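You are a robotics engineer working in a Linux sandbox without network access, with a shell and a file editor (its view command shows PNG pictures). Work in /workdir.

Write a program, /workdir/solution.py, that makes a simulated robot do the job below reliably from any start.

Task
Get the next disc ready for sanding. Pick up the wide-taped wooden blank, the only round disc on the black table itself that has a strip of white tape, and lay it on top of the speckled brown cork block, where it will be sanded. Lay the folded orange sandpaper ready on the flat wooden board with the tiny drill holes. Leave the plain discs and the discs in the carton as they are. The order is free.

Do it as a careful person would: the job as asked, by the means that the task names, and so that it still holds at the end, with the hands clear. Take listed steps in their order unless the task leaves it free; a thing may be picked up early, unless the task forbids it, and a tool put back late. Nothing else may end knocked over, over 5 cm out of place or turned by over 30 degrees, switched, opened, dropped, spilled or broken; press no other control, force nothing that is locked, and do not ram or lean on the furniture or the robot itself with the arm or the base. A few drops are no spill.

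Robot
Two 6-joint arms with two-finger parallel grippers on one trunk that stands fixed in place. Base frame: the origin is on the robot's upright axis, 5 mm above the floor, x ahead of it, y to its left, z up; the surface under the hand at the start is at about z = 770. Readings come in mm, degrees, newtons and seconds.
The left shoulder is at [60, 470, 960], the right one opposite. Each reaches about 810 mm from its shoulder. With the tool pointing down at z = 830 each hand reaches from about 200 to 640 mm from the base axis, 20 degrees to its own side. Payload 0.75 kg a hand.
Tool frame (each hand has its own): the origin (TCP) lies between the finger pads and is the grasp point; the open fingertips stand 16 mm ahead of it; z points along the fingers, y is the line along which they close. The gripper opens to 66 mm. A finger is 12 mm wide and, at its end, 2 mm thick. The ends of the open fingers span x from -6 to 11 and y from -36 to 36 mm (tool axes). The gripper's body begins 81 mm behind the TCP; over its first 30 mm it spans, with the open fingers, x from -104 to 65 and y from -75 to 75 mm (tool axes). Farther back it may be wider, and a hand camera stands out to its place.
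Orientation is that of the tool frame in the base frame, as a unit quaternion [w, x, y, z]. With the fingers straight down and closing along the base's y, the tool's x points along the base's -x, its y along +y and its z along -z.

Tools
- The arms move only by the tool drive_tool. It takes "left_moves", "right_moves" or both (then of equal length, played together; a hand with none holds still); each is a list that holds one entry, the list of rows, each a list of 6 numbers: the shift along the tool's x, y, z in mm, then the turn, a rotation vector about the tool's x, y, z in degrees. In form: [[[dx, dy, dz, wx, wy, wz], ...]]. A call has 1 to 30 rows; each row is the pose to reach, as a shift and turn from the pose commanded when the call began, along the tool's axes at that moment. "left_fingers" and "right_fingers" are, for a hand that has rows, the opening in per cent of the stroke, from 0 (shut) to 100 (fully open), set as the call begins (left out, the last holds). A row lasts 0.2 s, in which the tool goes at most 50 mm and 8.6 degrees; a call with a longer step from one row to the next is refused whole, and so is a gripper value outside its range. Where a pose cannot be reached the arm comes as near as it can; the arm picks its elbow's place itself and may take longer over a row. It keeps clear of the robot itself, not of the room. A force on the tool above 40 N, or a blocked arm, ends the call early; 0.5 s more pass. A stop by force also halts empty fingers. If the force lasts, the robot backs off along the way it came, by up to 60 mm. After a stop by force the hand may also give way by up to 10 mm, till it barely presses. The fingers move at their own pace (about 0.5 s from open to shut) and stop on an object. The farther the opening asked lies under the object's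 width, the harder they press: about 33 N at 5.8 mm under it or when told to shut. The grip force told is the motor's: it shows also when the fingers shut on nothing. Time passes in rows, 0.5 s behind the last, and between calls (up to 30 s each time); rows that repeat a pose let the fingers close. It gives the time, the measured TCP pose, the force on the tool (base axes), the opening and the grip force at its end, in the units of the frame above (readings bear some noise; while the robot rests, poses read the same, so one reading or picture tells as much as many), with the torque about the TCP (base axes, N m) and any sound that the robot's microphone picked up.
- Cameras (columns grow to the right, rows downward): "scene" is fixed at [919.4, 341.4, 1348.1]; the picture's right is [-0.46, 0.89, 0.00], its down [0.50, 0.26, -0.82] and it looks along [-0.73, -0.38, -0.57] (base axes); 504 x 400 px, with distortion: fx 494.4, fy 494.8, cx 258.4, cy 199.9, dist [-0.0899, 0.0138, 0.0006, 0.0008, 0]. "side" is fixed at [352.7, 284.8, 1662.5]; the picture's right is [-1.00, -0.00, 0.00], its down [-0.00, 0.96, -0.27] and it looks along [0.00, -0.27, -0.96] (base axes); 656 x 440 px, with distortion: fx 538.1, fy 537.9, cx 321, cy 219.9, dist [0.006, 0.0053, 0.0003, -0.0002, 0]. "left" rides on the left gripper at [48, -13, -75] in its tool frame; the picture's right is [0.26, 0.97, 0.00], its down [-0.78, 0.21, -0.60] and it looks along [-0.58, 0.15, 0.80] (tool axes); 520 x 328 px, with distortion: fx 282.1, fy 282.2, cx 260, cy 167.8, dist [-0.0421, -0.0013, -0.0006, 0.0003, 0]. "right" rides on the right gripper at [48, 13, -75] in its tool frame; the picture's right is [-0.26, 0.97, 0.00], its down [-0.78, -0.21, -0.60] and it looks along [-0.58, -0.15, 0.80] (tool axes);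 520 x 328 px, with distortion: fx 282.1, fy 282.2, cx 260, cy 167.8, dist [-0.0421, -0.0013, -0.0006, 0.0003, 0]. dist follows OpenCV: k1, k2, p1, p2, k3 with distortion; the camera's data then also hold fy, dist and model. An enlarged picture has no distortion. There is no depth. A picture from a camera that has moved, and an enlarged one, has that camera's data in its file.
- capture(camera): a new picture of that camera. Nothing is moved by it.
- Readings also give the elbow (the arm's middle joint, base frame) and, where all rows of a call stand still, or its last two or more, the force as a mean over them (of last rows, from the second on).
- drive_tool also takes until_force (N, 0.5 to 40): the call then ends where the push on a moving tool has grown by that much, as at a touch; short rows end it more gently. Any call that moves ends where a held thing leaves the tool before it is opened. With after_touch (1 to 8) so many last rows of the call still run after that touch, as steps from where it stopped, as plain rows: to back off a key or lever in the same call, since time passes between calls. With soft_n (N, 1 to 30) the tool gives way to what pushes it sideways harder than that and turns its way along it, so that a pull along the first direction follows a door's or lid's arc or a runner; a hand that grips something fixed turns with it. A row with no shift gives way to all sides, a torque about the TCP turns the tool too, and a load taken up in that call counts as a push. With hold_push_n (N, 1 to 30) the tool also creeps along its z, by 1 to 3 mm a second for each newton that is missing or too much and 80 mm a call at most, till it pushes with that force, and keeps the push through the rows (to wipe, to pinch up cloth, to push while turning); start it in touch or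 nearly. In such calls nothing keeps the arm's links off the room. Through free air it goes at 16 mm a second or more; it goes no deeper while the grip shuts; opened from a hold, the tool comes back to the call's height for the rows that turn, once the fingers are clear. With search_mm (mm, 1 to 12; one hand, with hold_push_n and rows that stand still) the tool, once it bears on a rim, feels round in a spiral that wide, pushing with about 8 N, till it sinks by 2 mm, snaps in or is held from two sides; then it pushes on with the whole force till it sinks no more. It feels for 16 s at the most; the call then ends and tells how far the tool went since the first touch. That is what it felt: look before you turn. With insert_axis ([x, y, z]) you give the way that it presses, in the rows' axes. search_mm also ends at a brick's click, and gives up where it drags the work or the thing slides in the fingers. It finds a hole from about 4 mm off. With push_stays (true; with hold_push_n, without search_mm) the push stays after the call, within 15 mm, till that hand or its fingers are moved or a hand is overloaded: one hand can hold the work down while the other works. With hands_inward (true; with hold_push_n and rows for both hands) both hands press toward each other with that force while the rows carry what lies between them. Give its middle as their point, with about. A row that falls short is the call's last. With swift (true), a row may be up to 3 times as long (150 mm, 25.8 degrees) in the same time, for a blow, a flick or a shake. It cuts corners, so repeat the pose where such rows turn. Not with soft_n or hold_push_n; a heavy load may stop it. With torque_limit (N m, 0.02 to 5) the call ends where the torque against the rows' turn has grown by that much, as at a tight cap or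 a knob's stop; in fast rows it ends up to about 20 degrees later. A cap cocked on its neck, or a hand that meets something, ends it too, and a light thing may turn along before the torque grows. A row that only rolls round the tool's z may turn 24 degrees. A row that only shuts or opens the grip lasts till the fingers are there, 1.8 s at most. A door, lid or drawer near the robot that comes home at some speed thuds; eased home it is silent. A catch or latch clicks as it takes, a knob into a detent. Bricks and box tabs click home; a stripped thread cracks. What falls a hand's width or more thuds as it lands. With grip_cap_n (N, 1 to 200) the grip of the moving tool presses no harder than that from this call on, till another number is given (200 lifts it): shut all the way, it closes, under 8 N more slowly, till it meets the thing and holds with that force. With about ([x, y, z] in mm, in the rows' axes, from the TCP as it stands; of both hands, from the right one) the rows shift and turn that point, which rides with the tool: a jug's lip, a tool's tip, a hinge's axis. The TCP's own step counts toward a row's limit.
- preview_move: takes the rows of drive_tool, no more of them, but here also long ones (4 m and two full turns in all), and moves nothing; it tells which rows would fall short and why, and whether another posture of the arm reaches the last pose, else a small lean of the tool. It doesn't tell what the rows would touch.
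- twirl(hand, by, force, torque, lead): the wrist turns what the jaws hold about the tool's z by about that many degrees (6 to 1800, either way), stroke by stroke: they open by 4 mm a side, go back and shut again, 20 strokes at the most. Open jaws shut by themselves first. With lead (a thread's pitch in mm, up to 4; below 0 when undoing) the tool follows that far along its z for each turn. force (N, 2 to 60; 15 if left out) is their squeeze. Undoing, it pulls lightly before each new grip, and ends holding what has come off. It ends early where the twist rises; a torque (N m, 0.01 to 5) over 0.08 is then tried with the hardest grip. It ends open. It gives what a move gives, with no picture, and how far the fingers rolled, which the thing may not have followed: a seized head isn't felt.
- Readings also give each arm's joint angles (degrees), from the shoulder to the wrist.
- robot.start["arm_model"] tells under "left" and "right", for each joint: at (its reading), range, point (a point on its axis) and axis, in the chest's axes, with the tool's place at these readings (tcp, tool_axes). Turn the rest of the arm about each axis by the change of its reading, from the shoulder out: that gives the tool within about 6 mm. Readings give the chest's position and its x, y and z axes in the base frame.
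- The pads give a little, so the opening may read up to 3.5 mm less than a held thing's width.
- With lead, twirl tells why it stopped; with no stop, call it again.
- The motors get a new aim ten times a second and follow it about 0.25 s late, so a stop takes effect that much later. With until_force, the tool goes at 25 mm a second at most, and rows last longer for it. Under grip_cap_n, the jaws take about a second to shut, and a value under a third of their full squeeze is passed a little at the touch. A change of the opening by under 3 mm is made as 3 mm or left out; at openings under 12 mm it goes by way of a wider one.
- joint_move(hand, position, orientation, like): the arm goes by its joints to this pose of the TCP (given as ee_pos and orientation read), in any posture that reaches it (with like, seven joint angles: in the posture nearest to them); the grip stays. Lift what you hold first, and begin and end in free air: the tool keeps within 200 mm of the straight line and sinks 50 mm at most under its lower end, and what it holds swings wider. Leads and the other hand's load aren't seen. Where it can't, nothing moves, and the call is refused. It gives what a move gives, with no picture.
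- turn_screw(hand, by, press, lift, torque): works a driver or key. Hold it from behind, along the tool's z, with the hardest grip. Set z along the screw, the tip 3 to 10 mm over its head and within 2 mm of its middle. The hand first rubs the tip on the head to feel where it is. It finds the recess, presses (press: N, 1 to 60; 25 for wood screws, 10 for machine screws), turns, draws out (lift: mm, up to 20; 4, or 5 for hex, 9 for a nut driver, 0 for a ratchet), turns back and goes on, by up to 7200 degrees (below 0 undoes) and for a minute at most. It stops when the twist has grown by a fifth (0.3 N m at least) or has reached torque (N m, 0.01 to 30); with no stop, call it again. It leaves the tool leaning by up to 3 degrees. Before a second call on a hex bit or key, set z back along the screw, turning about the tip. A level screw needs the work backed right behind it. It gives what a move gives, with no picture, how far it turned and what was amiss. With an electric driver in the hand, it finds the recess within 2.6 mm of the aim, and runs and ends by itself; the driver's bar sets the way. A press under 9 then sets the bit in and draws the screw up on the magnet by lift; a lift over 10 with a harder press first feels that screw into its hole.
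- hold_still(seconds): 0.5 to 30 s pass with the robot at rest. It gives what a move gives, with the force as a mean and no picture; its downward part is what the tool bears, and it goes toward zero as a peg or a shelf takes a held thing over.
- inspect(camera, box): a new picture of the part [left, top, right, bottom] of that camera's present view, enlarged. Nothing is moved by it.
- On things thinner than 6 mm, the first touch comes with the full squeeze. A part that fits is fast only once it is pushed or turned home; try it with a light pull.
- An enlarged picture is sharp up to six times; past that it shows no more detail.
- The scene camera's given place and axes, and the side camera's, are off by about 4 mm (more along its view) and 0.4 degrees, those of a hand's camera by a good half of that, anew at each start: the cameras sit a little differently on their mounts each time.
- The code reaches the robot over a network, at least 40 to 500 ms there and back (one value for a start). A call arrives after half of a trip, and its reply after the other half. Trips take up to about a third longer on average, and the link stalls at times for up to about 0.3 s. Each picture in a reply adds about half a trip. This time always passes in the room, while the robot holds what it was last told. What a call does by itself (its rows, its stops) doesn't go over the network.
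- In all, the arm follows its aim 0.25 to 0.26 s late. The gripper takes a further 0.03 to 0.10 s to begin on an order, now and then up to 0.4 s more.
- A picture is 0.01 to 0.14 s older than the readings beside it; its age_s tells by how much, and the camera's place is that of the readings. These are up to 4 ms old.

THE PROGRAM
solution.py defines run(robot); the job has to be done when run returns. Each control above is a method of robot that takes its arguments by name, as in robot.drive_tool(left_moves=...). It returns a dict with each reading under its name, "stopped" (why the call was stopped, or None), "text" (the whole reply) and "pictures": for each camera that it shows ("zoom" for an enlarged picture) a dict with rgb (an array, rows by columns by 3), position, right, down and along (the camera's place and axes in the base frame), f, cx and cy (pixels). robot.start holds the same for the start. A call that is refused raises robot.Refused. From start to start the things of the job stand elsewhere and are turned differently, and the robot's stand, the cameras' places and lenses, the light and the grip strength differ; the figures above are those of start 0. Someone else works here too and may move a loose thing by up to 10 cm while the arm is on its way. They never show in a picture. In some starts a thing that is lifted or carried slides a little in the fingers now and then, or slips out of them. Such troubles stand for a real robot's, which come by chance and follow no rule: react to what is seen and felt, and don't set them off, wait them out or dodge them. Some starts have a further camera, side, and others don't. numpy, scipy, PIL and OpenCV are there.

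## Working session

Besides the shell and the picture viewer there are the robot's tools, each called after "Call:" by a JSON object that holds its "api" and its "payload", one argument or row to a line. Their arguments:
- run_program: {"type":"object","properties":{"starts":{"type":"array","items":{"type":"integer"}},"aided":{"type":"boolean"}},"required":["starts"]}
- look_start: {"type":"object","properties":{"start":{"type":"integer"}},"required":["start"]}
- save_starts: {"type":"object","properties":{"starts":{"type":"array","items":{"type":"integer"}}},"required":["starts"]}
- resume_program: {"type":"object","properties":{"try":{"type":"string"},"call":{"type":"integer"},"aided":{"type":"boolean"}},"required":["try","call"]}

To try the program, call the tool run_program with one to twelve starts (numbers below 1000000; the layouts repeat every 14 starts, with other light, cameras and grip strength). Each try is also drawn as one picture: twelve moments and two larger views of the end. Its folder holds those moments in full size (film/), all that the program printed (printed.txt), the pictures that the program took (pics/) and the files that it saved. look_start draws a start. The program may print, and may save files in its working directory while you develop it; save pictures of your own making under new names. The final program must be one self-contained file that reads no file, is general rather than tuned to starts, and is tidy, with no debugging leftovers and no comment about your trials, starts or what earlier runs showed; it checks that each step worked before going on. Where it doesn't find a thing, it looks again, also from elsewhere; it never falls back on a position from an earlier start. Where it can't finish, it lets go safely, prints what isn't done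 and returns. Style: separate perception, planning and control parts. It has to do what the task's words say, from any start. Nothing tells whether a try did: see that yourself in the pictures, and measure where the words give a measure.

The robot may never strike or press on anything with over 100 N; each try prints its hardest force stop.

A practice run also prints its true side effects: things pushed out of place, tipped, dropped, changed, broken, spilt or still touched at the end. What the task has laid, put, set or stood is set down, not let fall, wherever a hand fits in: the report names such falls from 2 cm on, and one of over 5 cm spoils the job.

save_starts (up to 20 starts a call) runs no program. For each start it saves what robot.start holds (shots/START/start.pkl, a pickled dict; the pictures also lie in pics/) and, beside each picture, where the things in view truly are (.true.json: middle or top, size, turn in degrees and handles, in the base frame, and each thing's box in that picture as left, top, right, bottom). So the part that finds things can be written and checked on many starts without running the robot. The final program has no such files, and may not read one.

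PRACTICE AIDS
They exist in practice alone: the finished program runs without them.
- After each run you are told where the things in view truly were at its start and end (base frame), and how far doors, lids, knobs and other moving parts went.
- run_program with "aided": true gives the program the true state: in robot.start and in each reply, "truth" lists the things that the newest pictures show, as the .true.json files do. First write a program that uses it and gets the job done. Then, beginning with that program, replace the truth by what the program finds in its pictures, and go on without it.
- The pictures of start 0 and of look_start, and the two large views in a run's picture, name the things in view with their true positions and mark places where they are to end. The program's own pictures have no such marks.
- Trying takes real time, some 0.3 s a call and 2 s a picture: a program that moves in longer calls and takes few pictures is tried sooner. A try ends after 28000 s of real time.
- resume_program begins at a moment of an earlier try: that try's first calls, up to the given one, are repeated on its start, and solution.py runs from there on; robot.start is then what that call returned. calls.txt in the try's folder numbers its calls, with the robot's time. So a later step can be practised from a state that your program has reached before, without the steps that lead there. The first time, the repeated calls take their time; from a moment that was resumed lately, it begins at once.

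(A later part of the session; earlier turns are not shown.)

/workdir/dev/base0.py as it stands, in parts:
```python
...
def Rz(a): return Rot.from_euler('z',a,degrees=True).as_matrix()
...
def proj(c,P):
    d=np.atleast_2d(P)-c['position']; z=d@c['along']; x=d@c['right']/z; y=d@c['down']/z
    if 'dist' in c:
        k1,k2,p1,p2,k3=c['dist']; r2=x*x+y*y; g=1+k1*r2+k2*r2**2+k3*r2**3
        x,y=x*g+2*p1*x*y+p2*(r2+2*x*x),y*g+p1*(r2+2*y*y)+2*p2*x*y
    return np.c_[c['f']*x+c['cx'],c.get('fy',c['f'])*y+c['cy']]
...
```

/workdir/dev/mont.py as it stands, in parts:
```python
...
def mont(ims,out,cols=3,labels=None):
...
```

```bash
cd /workdir && ls && ls dev runs && cat dev/base0.py && cat dev/mont.py && cat dev/t1.py
```

```text
dev
pics
runs
shots
solution.py
start0
dev:
base0.py
fric.pkl
fric.py
fric2.py
fric5.py
kin0.py
lib0.py
m.png
m2.png
mont.py
scenes0.png
scenes12.png
scenes18.png
scenes6.png
summ.py
t1.py

runs:
002_start0
003_start0
004_start0
004_start1
004_start11
004_start12
004_start2
004_start4
004_start6
004_start9
005_start0
005_start1
005_start2
005_start3
import numpy as np, pickle
from scipy.spatial.transform import Rotation as Rot
LOG=[]
def quatR(q): return Rot.from_quat([q[1],q[2],q[3],q[0]]).as_matrix()
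def Rquat(R):
    q=Rot.from_matrix(R).as_quat(); return [q[3],q[0],q[1],q[2]]
DOWN=np.diag([-1.,1,-1])
def Rz(a): return Rot.from_euler('z',a,degrees=True).as_matrix()
def Rx(a): return Rot.from_euler('x',a,degrees=True).as_matrix()
def Ry(a): return Rot.from_euler('y',a,degrees=True).as_matrix()
def rec(tag,r,**kw):
    LOG.append((tag,r,kw)); return r
def dump(): pickle.dump(LOG,open('log.pkl','wb'))
def truth(r,name):
    for t in r['truth'] if isinstance(r['truth'],list) else r['truth']['things']:
        if t['name']==name and 'centre' in t: return t
class Arm:
    def __init__(s,robot,side):
        s.robot=robot; s.side=side; s.r=robot.start
        s.p=np.array(s.r[side+'_ee_pos'],float); s.R=quatR(s.r[side+'_orientation'])
    def meas(s): return np.array(s.r[s.side+'_ee_pos']),quatR(s.r[s.side+'_orientation'])
    def move(s,p=None,R=None,step=40,hold=0,fingers=None,tag='',**kw):
        p=s.p if p is None else np.array(p,float); R=s.R if R is None else R
        d=s.R.T@(p-s.p); w=Rot.from_matrix(s.R.T@R).as_rotvec(degrees=True)
        n=int(max(1,np.ceil(np.linalg.norm(d)/step),np.ceil(np.linalg.norm(w)/8)))
        rows=[list(np.r_[d,w]*(i+1)/n) for i in range(n)]; rows+= [rows[-1]]*hold
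        a={s.side+'_moves':[rows]}; a.update(kw)
        if fingers is not None: a[s.side+'_fingers']=fingers
        s.r=s.robot.drive_tool(**a); s.p,s.R=p,R
        rec(tag,s.r,side=s.side,p=p,R=R)
        mp,mR=s.meas()
        print(tag,s.side,'t',s.r['clock'],'cmd',p.round(1),'err',(mp-p).round(1),'rerr',Rot.from_matrix(mR@R.T).as_rotvec(degrees=True).round(2),'F',s.r[s.side+'_wrist_force'],'M',s.r[s.side+'_moment'],'w',s.r[s.side+'_grip_width'],s.r[s.side+'_finger_force'],'stop',s.r['stopped'],list(s.r['pictures']))
        return s.r
class Kin:
    def __init__(s,start,side):
        m=start['arm_model'][side]; k=[0,1,3,4,5,6]
        C=np.array(start['chest axes']).T; o=np.array(start['chest position'])
        s.q0=np.array(m['at'])[k]; s.lim=np.array(m['range'])[k]
        s.pt=np.array(m['point'])[k]@C.T+o; ax=np.array(m['axis'])[k]@C.T; s.ax=ax/np.linalg.norm(ax,axis=1)[:,None]
        s.p0=C@m['tcp']+o; s.R0=Rot.from_matrix(C@np.array(m['tool_axes']).T).as_matrix()
    def chain(s,q):
        R=np.eye(3); t=np.zeros(3); P=[];A=[]
        Rs=Rot.from_rotvec(s.ax*np.radians(q-s.q0)[:,None]).as_matrix()
        for i in range(6):
            P.append(R@s.pt[i]+t); A.append(R@s.ax[i])
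            t=t+R@(s.pt[i]-Rs[i]@s.pt[i]); R=R@Rs[i]
        return R@s.p0+t,R@s.R0,np.array(P),np.array(A)
    def fk(s,q): return s.chain(q)[:2]
    def ik(s,p,R,q):
        q=np.array(q,float)
        for _ in range(60):
            p1,R1,P,A=s.chain(q)
            e=np.r_[p-p1,200*Rot.from_matrix(R@R1.T).as_rotvec()]
            if np.linalg.norm(e)<0.02: return q
            J=np.vstack([np.cross(A,p1-P).T,200*A.T])
            d=np.degrees(np.linalg.solve(J.T@J+25*np.eye(6),J.T@e))
            q=np.clip(q+d*min(1,20/np.abs(d).max()),s.lim[:,0],s.lim[:,1])
        return None
def jq(r,side): return np.array(r[side+'_joint angles'])[[0,1,3,4,5,6]]
def proj(c,P):
    d=np.atleast_2d(P)-c['position']; z=d@c['along']; x=d@c['right']/z; y=d@c['down']/z
    if 'dist' in c:
        k1,k2,p1,p2,k3=c['dist']; r2=x*x+y*y; g=1+k1*r2+k2*r2**2+k3*r2**3
        x,y=x*g+2*p1*x*y+p2*(r2+2*x*x),y*g+p1*(r2+2*y*y)+2*p2*x*y
    return np.c_[c['f']*x+c['cx'],c.get('fy',c['f'])*y+c['cy']]
def zoom(robot,cam,P,rad,tag='zoom'):
    c=robot.start['pictures'][cam]; u=proj(c,P)[0]; h,w=c['rgb'].shape[:2]
    r=rad*c['f']/((np.array(P)-c['position'])@c['along'])
    box=[max(0,u[0]-r*w/h),max(0,u[1]-r),min(w,u[0]+r*w/h),min(h,u[1]+r)]
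    return rec(tag,robot.inspect(camera=cam,box=[int(b) for b in box]),cam=cam)
def unit(v): return np.array(v,float)/np.linalg.norm(v)
import sys,cv2,numpy as np
def mont(ims,out,cols=3,labels=None):
    h=max(i.shape[0] for i in ims); w=max(i.shape[1] for i in ims)
    rows=(len(ims)+cols-1)//cols
    M=np.zeros((rows*h,cols*w,3),np.uint8)
    for k,i in enumerate(ims):
        if i.ndim==2: i=cv2.cvtColor(i,cv2.COLOR_GRAY2BGR)
        M[k//cols*h:k//cols*h+i.shape[0],k%cols*w:k%cols*w+i.shape[1]]=i
        if labels: cv2.putText(M,str(labels[k]),(k%cols*w+3,k//cols*h+14),0,0.5,(0,255,255),1)
    cv2.imwrite(out,M)
if __name__=='__main__':
    fs=sys.argv[3:]
    mont([cv2.imread(f) for f in fs],sys.argv[1],int(sys.argv[2]),[f.split('/')[-1] for f in fs])
from base0 import *
import cv2,json
from mont import mont
from scipy.signal import find_peaks
from scipy.ndimage import gaussian_filter1d
ims=[]
for s in [0,1,4,6,9,10]:
    d=pickle.load(open(f'../shots/{s}/start.pkl','rb'))
    T=json.load(open(f'../shots/{s}/pics/000_side.true.json'))['things']; t=T[0]; z=t['foot_top_z'][0]
    for cam in('side','scene'):
        c=d['pictures'][cam]
        X,Y=np.meshgrid(np.arange(150,900,1.5),np.arange(-500,500,1.5),indexing='ij')
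        u=proj(c,np.c_[X.ravel(),Y.ravel(),np.full(X.size,z)]).astype(np.float32).reshape(*X.shape,2)-0.5
        o=cv2.remap(c['rgb'][:,:,::-1],u[...,0],u[...,1],cv2.INTER_CUBIC)
        if cam=='side': ims.append(o)
        g=np.log(cv2.cvtColor(o,cv2.COLOR_BGR2GRAY).astype(np.float32)+10)
        bh=cv2.morphologyEx(g,cv2.MORPH_BLACKHAT,np.ones((7,1)))
        best=None
        for a in np.arange(-10,10,.1):
            v=(X-t['centre'][0])*np.cos(np.radians(a))+(Y-t['centre'][1])*np.sin(np.radians(a))
            h=np.bincount((v.ravel()+500).astype(int),np.minimum(bh,.5).ravel(),1200)/(np.bincount((v.ravel()+500).astype(int),None,1200)+100)
            h=gaussian_filter1d(h,1)
            if best is None or (h**2).sum()>best[0]: best=((h**2).sum(),a,h)
        pk=find_peaks(best[2],prominence=.03,distance=20)[0]-500
        print(s,cam,round(best[1],1),t['yaw']+90,pk,np.diff(pk))
mont(ims,'m.png',3)
```

View /workdir/start0/pics/000_scene.png

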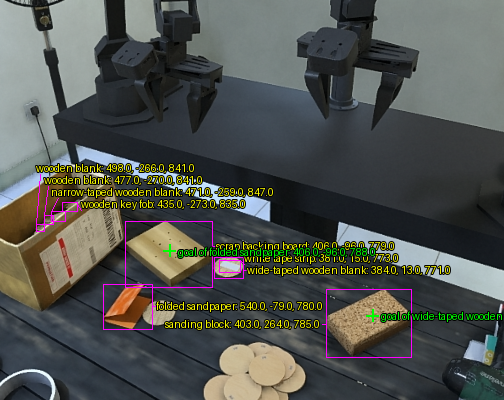

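```bash
cd /workdir/dev && cat > v1.py <<'E'
import pickle,sys,cv2
from mont import mont
L=pickle.load(open('../runs/004_start1/log.pkl','rb'))
ims=[];lab=[]
for tag,r,kw in L:
    if tag=='start': continue
    for k,c in r['pictures'].items():
        ims.append(c['rgb'][:,:,::-1].copy()); lab.append(tag+' '+str(kw.get('cam','')))
print(len(ims),lab)
mont(ims[:12],'m.png',3,lab[:12])
mont(ims[12:24],'m2.png',3,lab[12:24])
E
python3 v1.py; cat ../shots/1/pics/000_scene.true.json | head -120
```

```text
33 ['full scene', 'z150 wide-taped wooden blank scene', 'z75 wide-taped wooden blank scene', 'z150 folded sandpaper scene', 'z75 folded sandpaper scene', 'z150 sanding block scene', 'z75 sanding block scene', 'z150 scrap backing board scene', 'z75 scrap backing board scene', 'hand left', 'hand left', 'hand left', 'hand left', 'hand left', 'hand left', 'hand left', 'hand left', 'hand left', 'hand left', 'hand left', 'hand left', 'hand right', 'hand right', 'hand right', 'hand right', 'hand right', 'hand right', 'hand right', 'hand right', 'hand right', 'hand right', 'hand right', 'hand right']
{"time_s": 0.0, "things": [{"name": "wide-taped wooden blank", "centre": [409.0, 27.0, 767.0], "size": [50.0, 50.0, 3.0], "yaw": -96.0, "tilt": 0, "foot_top_z": [766.0, 769.0], "box": [281, 258, 305, 274]}, {"name": "sanding block", "centre": [306.0, 34.0, 781.0], "size": [110.0, 62.0, 30.0], "yaw": -25.0, "tilt": 0, "foot_top_z": [766.0, 796.0], "box": [272, 212, 313, 253]}, {"name": "folded sandpaper", "centre": [559.0, -75.0, 776.0], "corners": [[593.0, -94.0, 770.0], [588.0, -45.0, 766.0], [524.0, -52.0, 766.0], [529.0, -101.0, 770.0]], "top_z": 797.0, "own_corners": [[524.0, -52.0, 766.0], [525.0, -61.0, 797.0], [589.0, -54.0, 797.0], [588.0, -45.0, 766.0]], "lies_open": 0.53, "box":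 [235, 296, 262, 332]}, {"name": "scrap backing board", "top": [311.0, -84.0, 784.0], "size": [120.0, 80.0], "yaw": -9.0}, {"name": "white tape strip", "centre": [475.0, -241.0, 847.0], "size": [36.0, 12.0, 0.0], "yaw": -28.0, "tilt": 22, "foot_top_z": [843.0, 850.0], "box": [160, 255, 173, 266]}, {"name": "narrow-taped wooden blank", "centre": [478.0, -249.0, 843.0], "size": [50.0, 50.0, 3.0], "yaw": -93.0, "tilt": 22, "foot_top_z": [829.0, 857.0], "box": [151, 255, 174, 271]}, {"name": "wooden key fob", "centre": [441.0, -261.0, 830.0], "size": [42.0, 20.0, 8.0], "yaw": -79.0, "tilt": 0, "foot_top_z": [826.0, 834.0], "box": [149, 250, 170, 260]}, {"name": "wooden blank", "centre": [483.0, -261.0, 837.0], "size": [50.0, 50.0, 3.0], "yaw": -56.0, "tilt": 22, "foot_top_z": [824.0, 850.0], "box": [145, 262, 165, 274]}, {"name": "wooden blank", "centre": [492.0, -256.0, 838.0], "size": [50.0, 50.0, 3.0], "yaw": -23.0, "tilt": 22, "foot_top_z": [825.0, 850.0], "box": [147, 265, 170, 277]}, {"name": "wooden blank", "centre": [505.0, -258.0, 837.0], "size": [50.0, 50.0, 3.0], "yaw": 42.0, "tilt": 22, "foot_top_z": [824.0, 849.0], "box": [144, 271, 168, 283]}, {"name": "wooden blank", "centre": [516.0, -251.0, 839.0], "size": [50.0, 50.0, 3.0], "yaw": -19.0, "tilt": 22, "foot_top_z": [825.0, 852.0], "box": [147, 271, 172, 286]}, {"name": "wooden blank", "centre": [479.0, -211.0, 820.0], "size": [50.0, 50.0, 3.0], "yaw": 3.0, "tilt": 42, "foot_top_z": [796.0, 844.0], "box": [171, 262, 184, 277]}, {"name": "wooden blank", "centre": [526.0, -231.0, 841.0], "size": [50.0, 50.0, 3.0], "yaw": 114.0, "tilt": 16, "foot_top_z": [830.0, 852.0], "box": [156, 271, 180, 289]}, {"name": "wooden blank", "centre": [506.0, -243.0, 826.0], "size": [50.0, 50.0, 3.0], "yaw": -37.0, "tilt": 12, "foot_top_z":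 [817.0, 835.0]}, {"name": "wooden blank", "centre": [467.0, -210.0, 811.0], "size": [50.0, 50.0, 3.0], "yaw": 90.0, "tilt": 42, "foot_top_z": [789.0, 833.0]}, {"name": "wooden blank", "centre": [515.0, -256.0, 830.0], "size": [50.0, 50.0, 3.0], "yaw": 81.0, "tilt": 16, "foot_top_z": [820.0, 841.0], "box": [145, 282, 157, 288]}]}
```

View /workdir/dev/m.png

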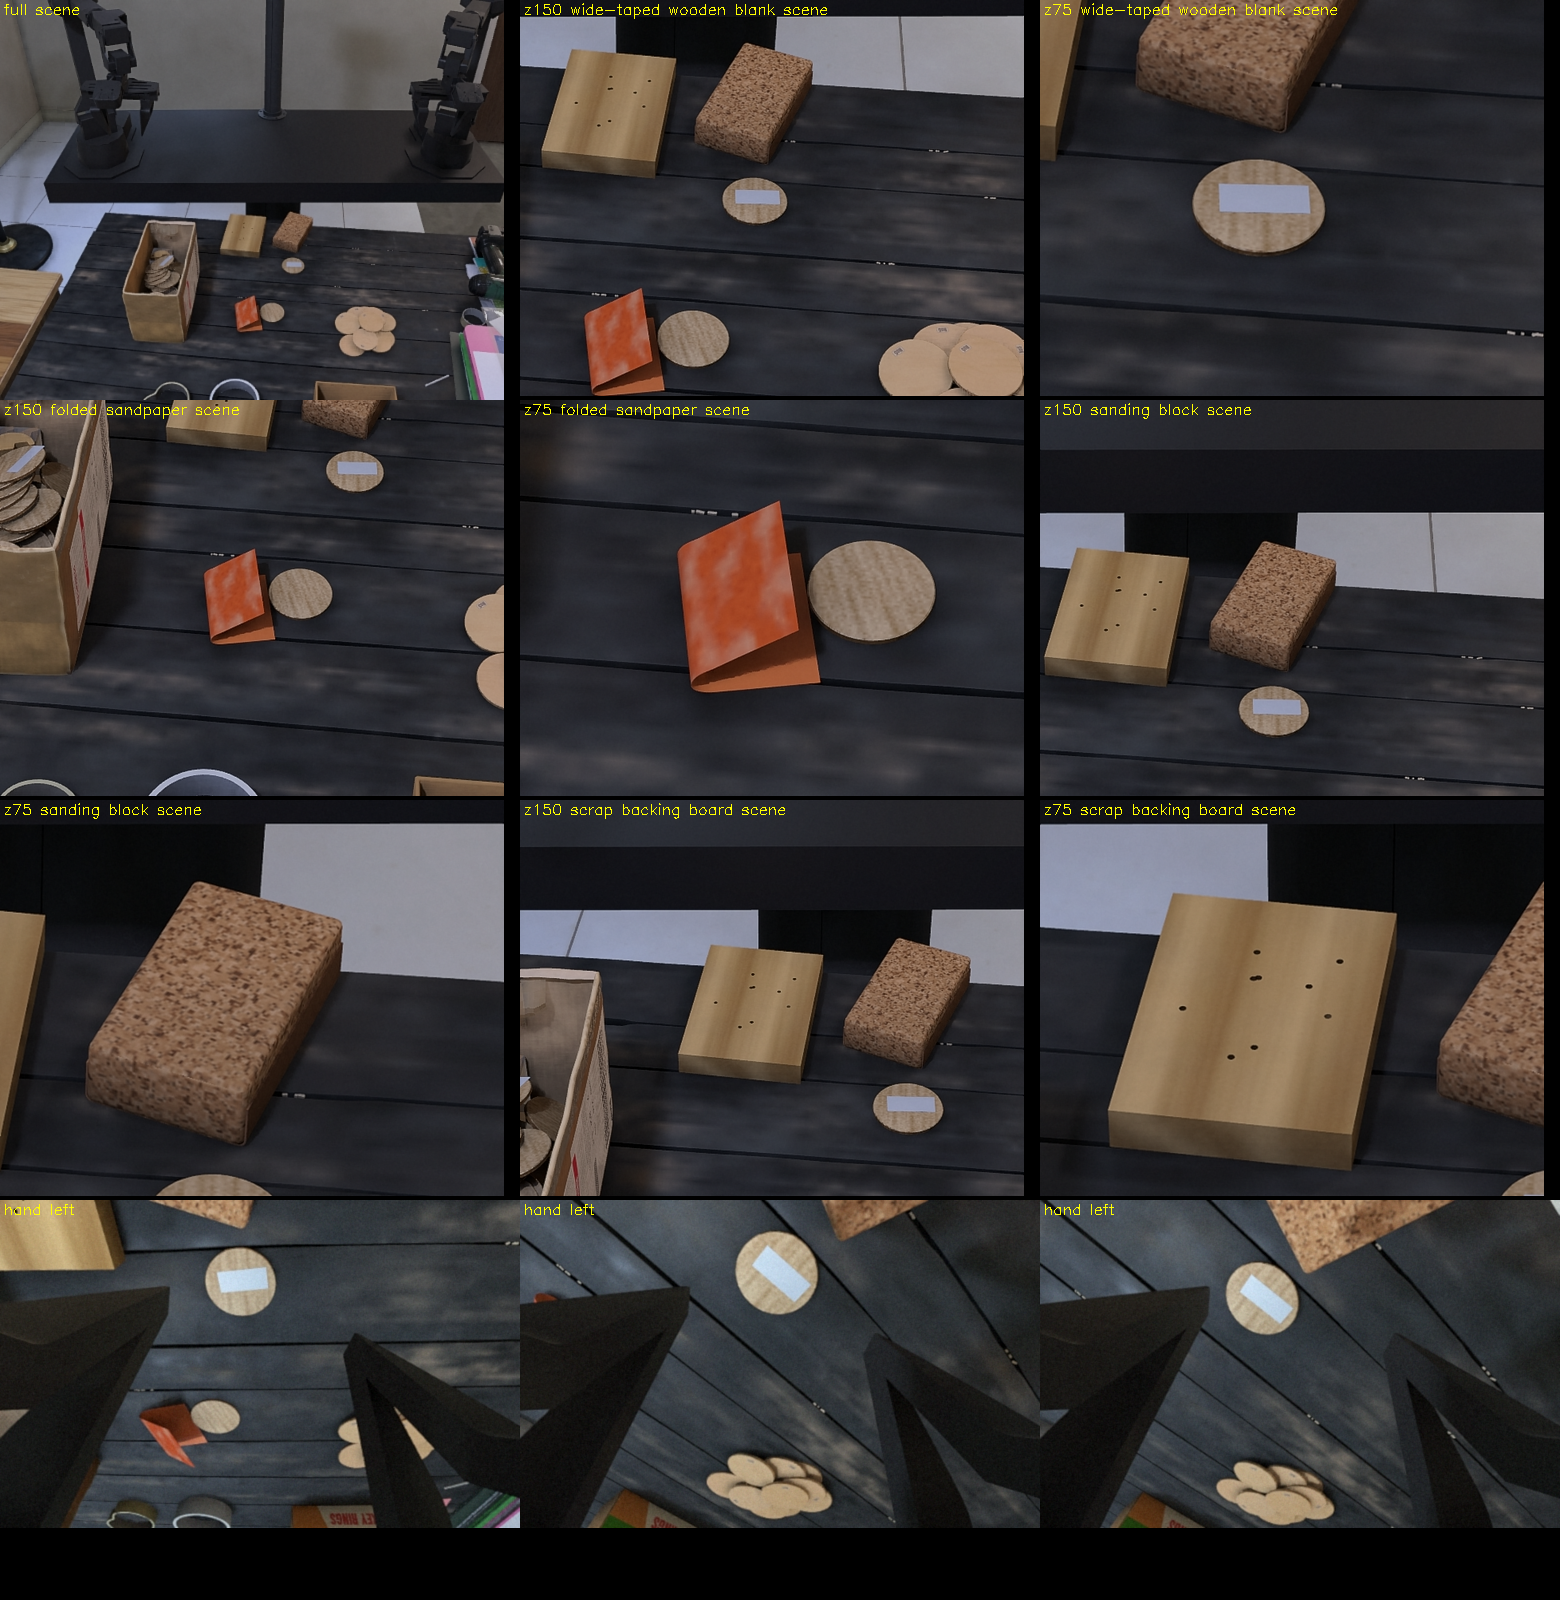

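View /workdir/dev/m2.png

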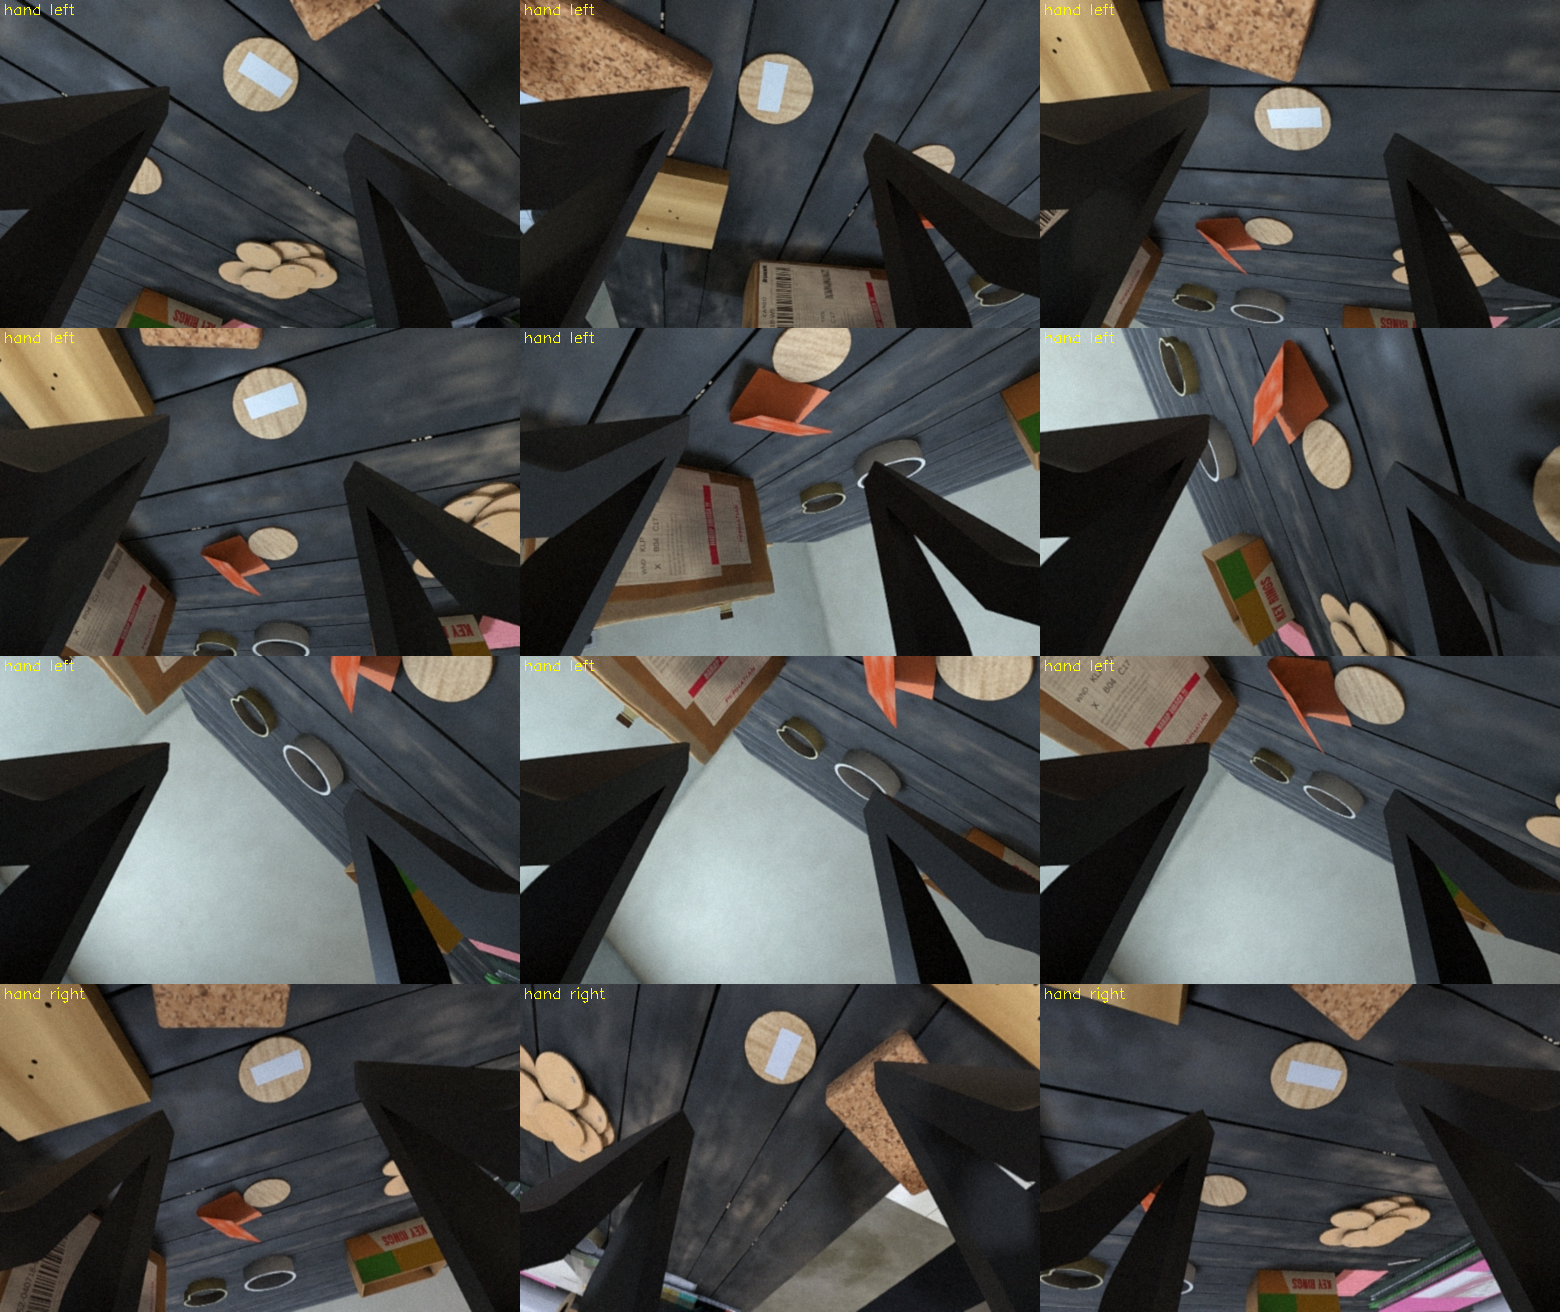

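```bash
cd /workdir/dev && cat > col.py <<'E'
from base0 import *
import cv2,json,glob,os
def things(s):
    T={}
    for f in glob.glob(f'../shots/{s}/pics/*.true.json'):
        for t in json.load(open(f))['things']:
            if t['name']=='scrap backing board' and 'top' not in t: continue
            if t['name']=='white tape strip' and t['centre'][2]>800: continue
            T[t['name']]=t
    return T
def samp(c,P):
    u=proj(c,P); h,w=c['rgb'].shape[:2]; ok=(u[:,0]>1)&(u[:,0]<w-1)&(u[:,1]>1)&(u[:,1]<h-1)
    u=u[ok].astype(int); return c['rgb'][u[:,1],u[:,0]].astype(float)
def patch(c,yaw,a,b,z):
    X,Y=np.meshgrid(np.linspace(-a,a,15),np.linspace(-b,b,15)); P=np.c_[X.ravel(),Y.ravel(),0*X.ravel()]@Rz(yaw).T
    return P+[c[0],c[1],z]
if __name__=='__main__':
  out={}
  for s in sorted(os.listdir('../shots'),key=int):
    d=pickle.load(open(f'../shots/{s}/start.pkl','rb')); T=things(s); D=T['wide-taped wooden blank']; z=D['foot_top_z'][0]
    for cam in('scene','side'):
        c=d['pictures'][cam]
        tb=np.median(samp(c,patch((480,60),0,150,220,z)),0)
        k=T['sanding block'];b=T['scrap backing board'];p=T['folded sandpaper']
        S=dict(cork=samp(c,patch(k['centre'],k['yaw'],35,18,z+30)),board=samp(c,patch(b['top'],b['yaw'],45,28,z+18)),paper=samp(c,patch(np.array(p['centre'])+[0,-6,0],12,18,8,z+16)),disc=samp(c,patch(D['centre'],0,14,14,z+3)))
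        out.setdefault((cam,'table'),[]).append([np.log(tb[0]/tb[1]),np.log(tb[1]/tb[2]),tb[1]])
        for n,v in S.items():
            if len(v)<20: continue
            v=v[v[:,0]>1.5*tb[0]]
            if len(v)<60: continue
            if n=='disc':
                w=np.log(v[:,0]/v[:,2]); o=np.argsort(w); L={'tape':np.median(v[o[:20]],0),'disc':np.median(v[o[-60:]],0)}
            else: L={n:np.median(v,0)}
            for n,m in L.items():
                m0=m;m=m/tb
                out.setdefault((cam,n),[]).append([np.log(m[0]/m[1]),np.log(m[1]/m[2]),m[1],m[0],np.log(m0[0]/m0[1]),np.log(m0[1]/m0[2]),m0[0]])
  np.set_printoptions(precision=2,suppress=True,linewidth=200)
  for k,v in sorted(out.items()):
    v=np.array(v); print(k,len(v),'\n',np.percentile(v,[0,50,100],axis=0))
E
python3 col.py
```

```text
('scene', 'board') 60 
 [[  0.14   0.21   1.69   2.09   0.04   0.21 138.  ]
 [  0.21   0.36   2.37   2.91   0.17   0.33 172.25]
 [  0.29   0.53   2.98   3.57   0.37   0.48 226.  ]]
('scene', 'cork') 60 
 [[  0.18   0.25   1.61   1.97   0.08   0.2  134.  ]
 [  0.25   0.37   2.17   2.78   0.21   0.34 164.  ]
 [  0.33   0.53   2.58   3.24   0.44   0.46 232.  ]]
('scene', 'disc') 60 
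 [[  0.1    0.14   2.13   2.4   -0.01   0.06 137.  ]
 [  0.15   0.24   2.82   3.25   0.12   0.2  189.5 ]
 [  0.21   0.33   3.09   3.71   0.3    0.34 251.  ]]
('scene', 'paper') 60 
 [[  0.57   0.31   0.83   1.92   0.49   0.17 113.  ]
 [  0.75   0.53   1.66   3.54   0.72   0.48 210.  ]
 [  0.91   1.18   1.94   4.12   1.01   1.1  254.  ]]
('scene', 'table') 60 
 [[-0.17 -0.21 47.  ]
 [-0.04 -0.04 60.  ]
 [ 0.18  0.12 87.  ]]
('scene', 'tape') 60 
 [[ -0.04  -0.08   2.86   2.78  -0.18  -0.18 156.  ]
 [ -0.01  -0.02   3.48   3.45  -0.04  -0.06 204.  ]
 [  0.04   0.08   4.02   3.96   0.15   0.06 255.  ]]
('side', 'board') 59 
 [[  0.18   0.28   1.73   2.27   0.07   0.17 135.  ]
 [  0.22   0.38   2.25   2.8    0.15   0.31 170.  ]
 [  0.28   0.55   2.7    3.32   0.27   0.43 218.  ]]
('side', 'cork') 60 
 [[  0.22   0.3    1.69   2.18   0.08   0.22 122.  ]
 [  0.26   0.39   2.05   2.72   0.2    0.32 164.  ]
 [  0.34   0.53   2.42   3.3    0.33   0.49 210.  ]]
('side', 'disc') 60 
 [[  0.12   0.1    2.27   2.56  -0.02   0.08 147.  ]
 [  0.16   0.25   2.72   3.17   0.1    0.18 191.  ]
 [  0.22   0.31   3.14   3.68   0.21   0.3  247.5 ]]
('side', 'paper') 60 
 [[  0.65   0.36   1.3    2.84   0.55   0.28 175.  ]
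 [  0.77   0.56   1.57   3.45   0.72   0.5  208.  ]
 [  0.92   1.11   1.89   3.98   0.86   1.11 254.  ]]
('side', 'table') 60 
 [[-0.18 -0.19 46.  ]
 [-0.07 -0.07 66.5 ]
 [ 0.05  0.02 84.  ]]
('side', 'tape') 60 
 [[ -0.02  -0.03   2.89   2.89  -0.16  -0.17 160.  ]
 [  0.01   0.01   3.38   3.41  -0.06  -0.05 205.75]
 [  0.04   0.11   3.91   3.98   0.04   0.03 249.  ]]
```

```bash
cd /workdir/dev && cat > v2.py <<'E'
from base0 import *
from col import *
from mont import mont
ims=[]
for s in [0,1,2,4,6,9,11,12]:
    L=pickle.load(open(f'../runs/004_start{s}/log.pkl','rb'))
    T=things(s); z=T['wide-taped wooden blank']['foot_top_z'][0]
    st=L[0][1]
    ref={cam:np.median(samp(st['pictures'][cam],patch((480,0),0,200,350,z)),0) for cam in('scene','left','right')}
    print(s,ref,T['folded sandpaper']['lies_open'])
    H=[(r['pictures'][kw['cam']],kw['cam']) for tag,r,kw in L if tag=='hand']
    print('   ',[int(np.percentile(c['rgb'][20:130,200:320,0],97)) for c,_ in H])
    Z=[(r['pictures']['zoom'],'scene') for tag,r,kw in L if tag.startswith('z150 wide')]
    if s in(0,2,4,6,9):
      for c,cam in [Z[0],H[4],H[7]]:
        I=cv2.GaussianBlur((c['rgb']/ref[cam]).astype(np.float32),(0,0),.8); R,G,B=I.transpose(2,0,1)
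        warm=(R-B)/np.sqrt(R+B+.1); org=(R-G)/np.sqrt(R+G+.1)
        o=np.dstack([np.clip(G*50,0,255),np.clip((warm-.15)/.2,0,1)*255,np.clip((org-.35)/.2,0,1)*255]).astype(np.uint8)
        ims.append(o[:328])
mont(ims,'m.png',3)
E
python3 v2.py
```

```text
0 {'scene': array([55. , 61. , 65.5]), 'left': array([63. , 64.5, 64. ]), 'right': array([64., 65., 59.])} 0.53
    [237, 255, 228, 236, 223, 221, 249, 237, 199, 223, 252, 255, 254, 245, 221, 238, 241, 220, 227, 255, 232, 235, 247, 149]
1 {'scene': array([51., 50., 54.]), 'left': array([50., 54., 57.]), 'right': array([61. , 58.5, 57. ])} 0.53
    [198, 200, 198, 198, 192, 209, 209, 213, 207, 169, 173, 179, 175, 193, 175, 171, 182, 183, 199, 198, 190, 211, 89, 149]
2 {'scene': array([59., 58., 64.]), 'left': array([48., 53., 53.]), 'right': array([49.5, 47. , 38.5])} 0.53
    [215, 219, 201, 210, 217, 205, 232, 202, 193, 184, 193, 192, 219, 216, 215, 191, 199, 225, 223, 211, 208, 216, 206, 217]
4 {'scene': array([72.5, 73.5, 75. ]), 'left': array([63., 68., 76.]), 'right': array([60., 64., 60.])} 0.53
    [228, 222, 234, 233, 233, 227, 219, 240, 234, 209, 230, 234, 209, 201, 214, 210, 218, 182, 218, 231, 232, 132, 230, 218]
6 {'scene': array([65., 62., 64.]), 'left': array([59. , 64.5, 70. ]), 'right': array([62.5, 83. , 78.5])} 0.53
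    [246, 249, 255, 255, 255, 255, 255, 255, 240, 243, 255, 247, 213, 227, 228, 225, 234, 225, 236, 224, 232, 247, 225, 244]
9 {'scene': array([59. , 61. , 60.5]), 'left': array([44. , 51.5, 54. ]), 'right': array([51., 54., 46.])} 0.53
    [175, 210, 191, 193, 167, 200, 177, 193, 163, 148, 208, 196, 230, 228, 186, 218, 216, 209, 212, 72, 85, 125, 84, 90]
11 {'scene': array([60., 68., 69.]), 'left': array([58., 64., 76.]), 'right': array([58., 56., 47.])} 0.53
    [202, 216, 220, 207, 205, 224, 192, 215, 233, 209, 209, 221, 246, 225, 218, 227, 217, 213, 225, 224, 171, 226, 237, 234]
12 {'scene': array([51.5, 61. , 64. ]), 'left': array([57. , 60.5, 62. ]), 'right': array([58., 61., 59.])} 0.53
    [218, 224, 197, 213, 207, 219, 219, 219, 226, 199, 187, 228, 192, 184, 194, 188, 193, 199, 199, 234, 210, 207, 205, 209]
```

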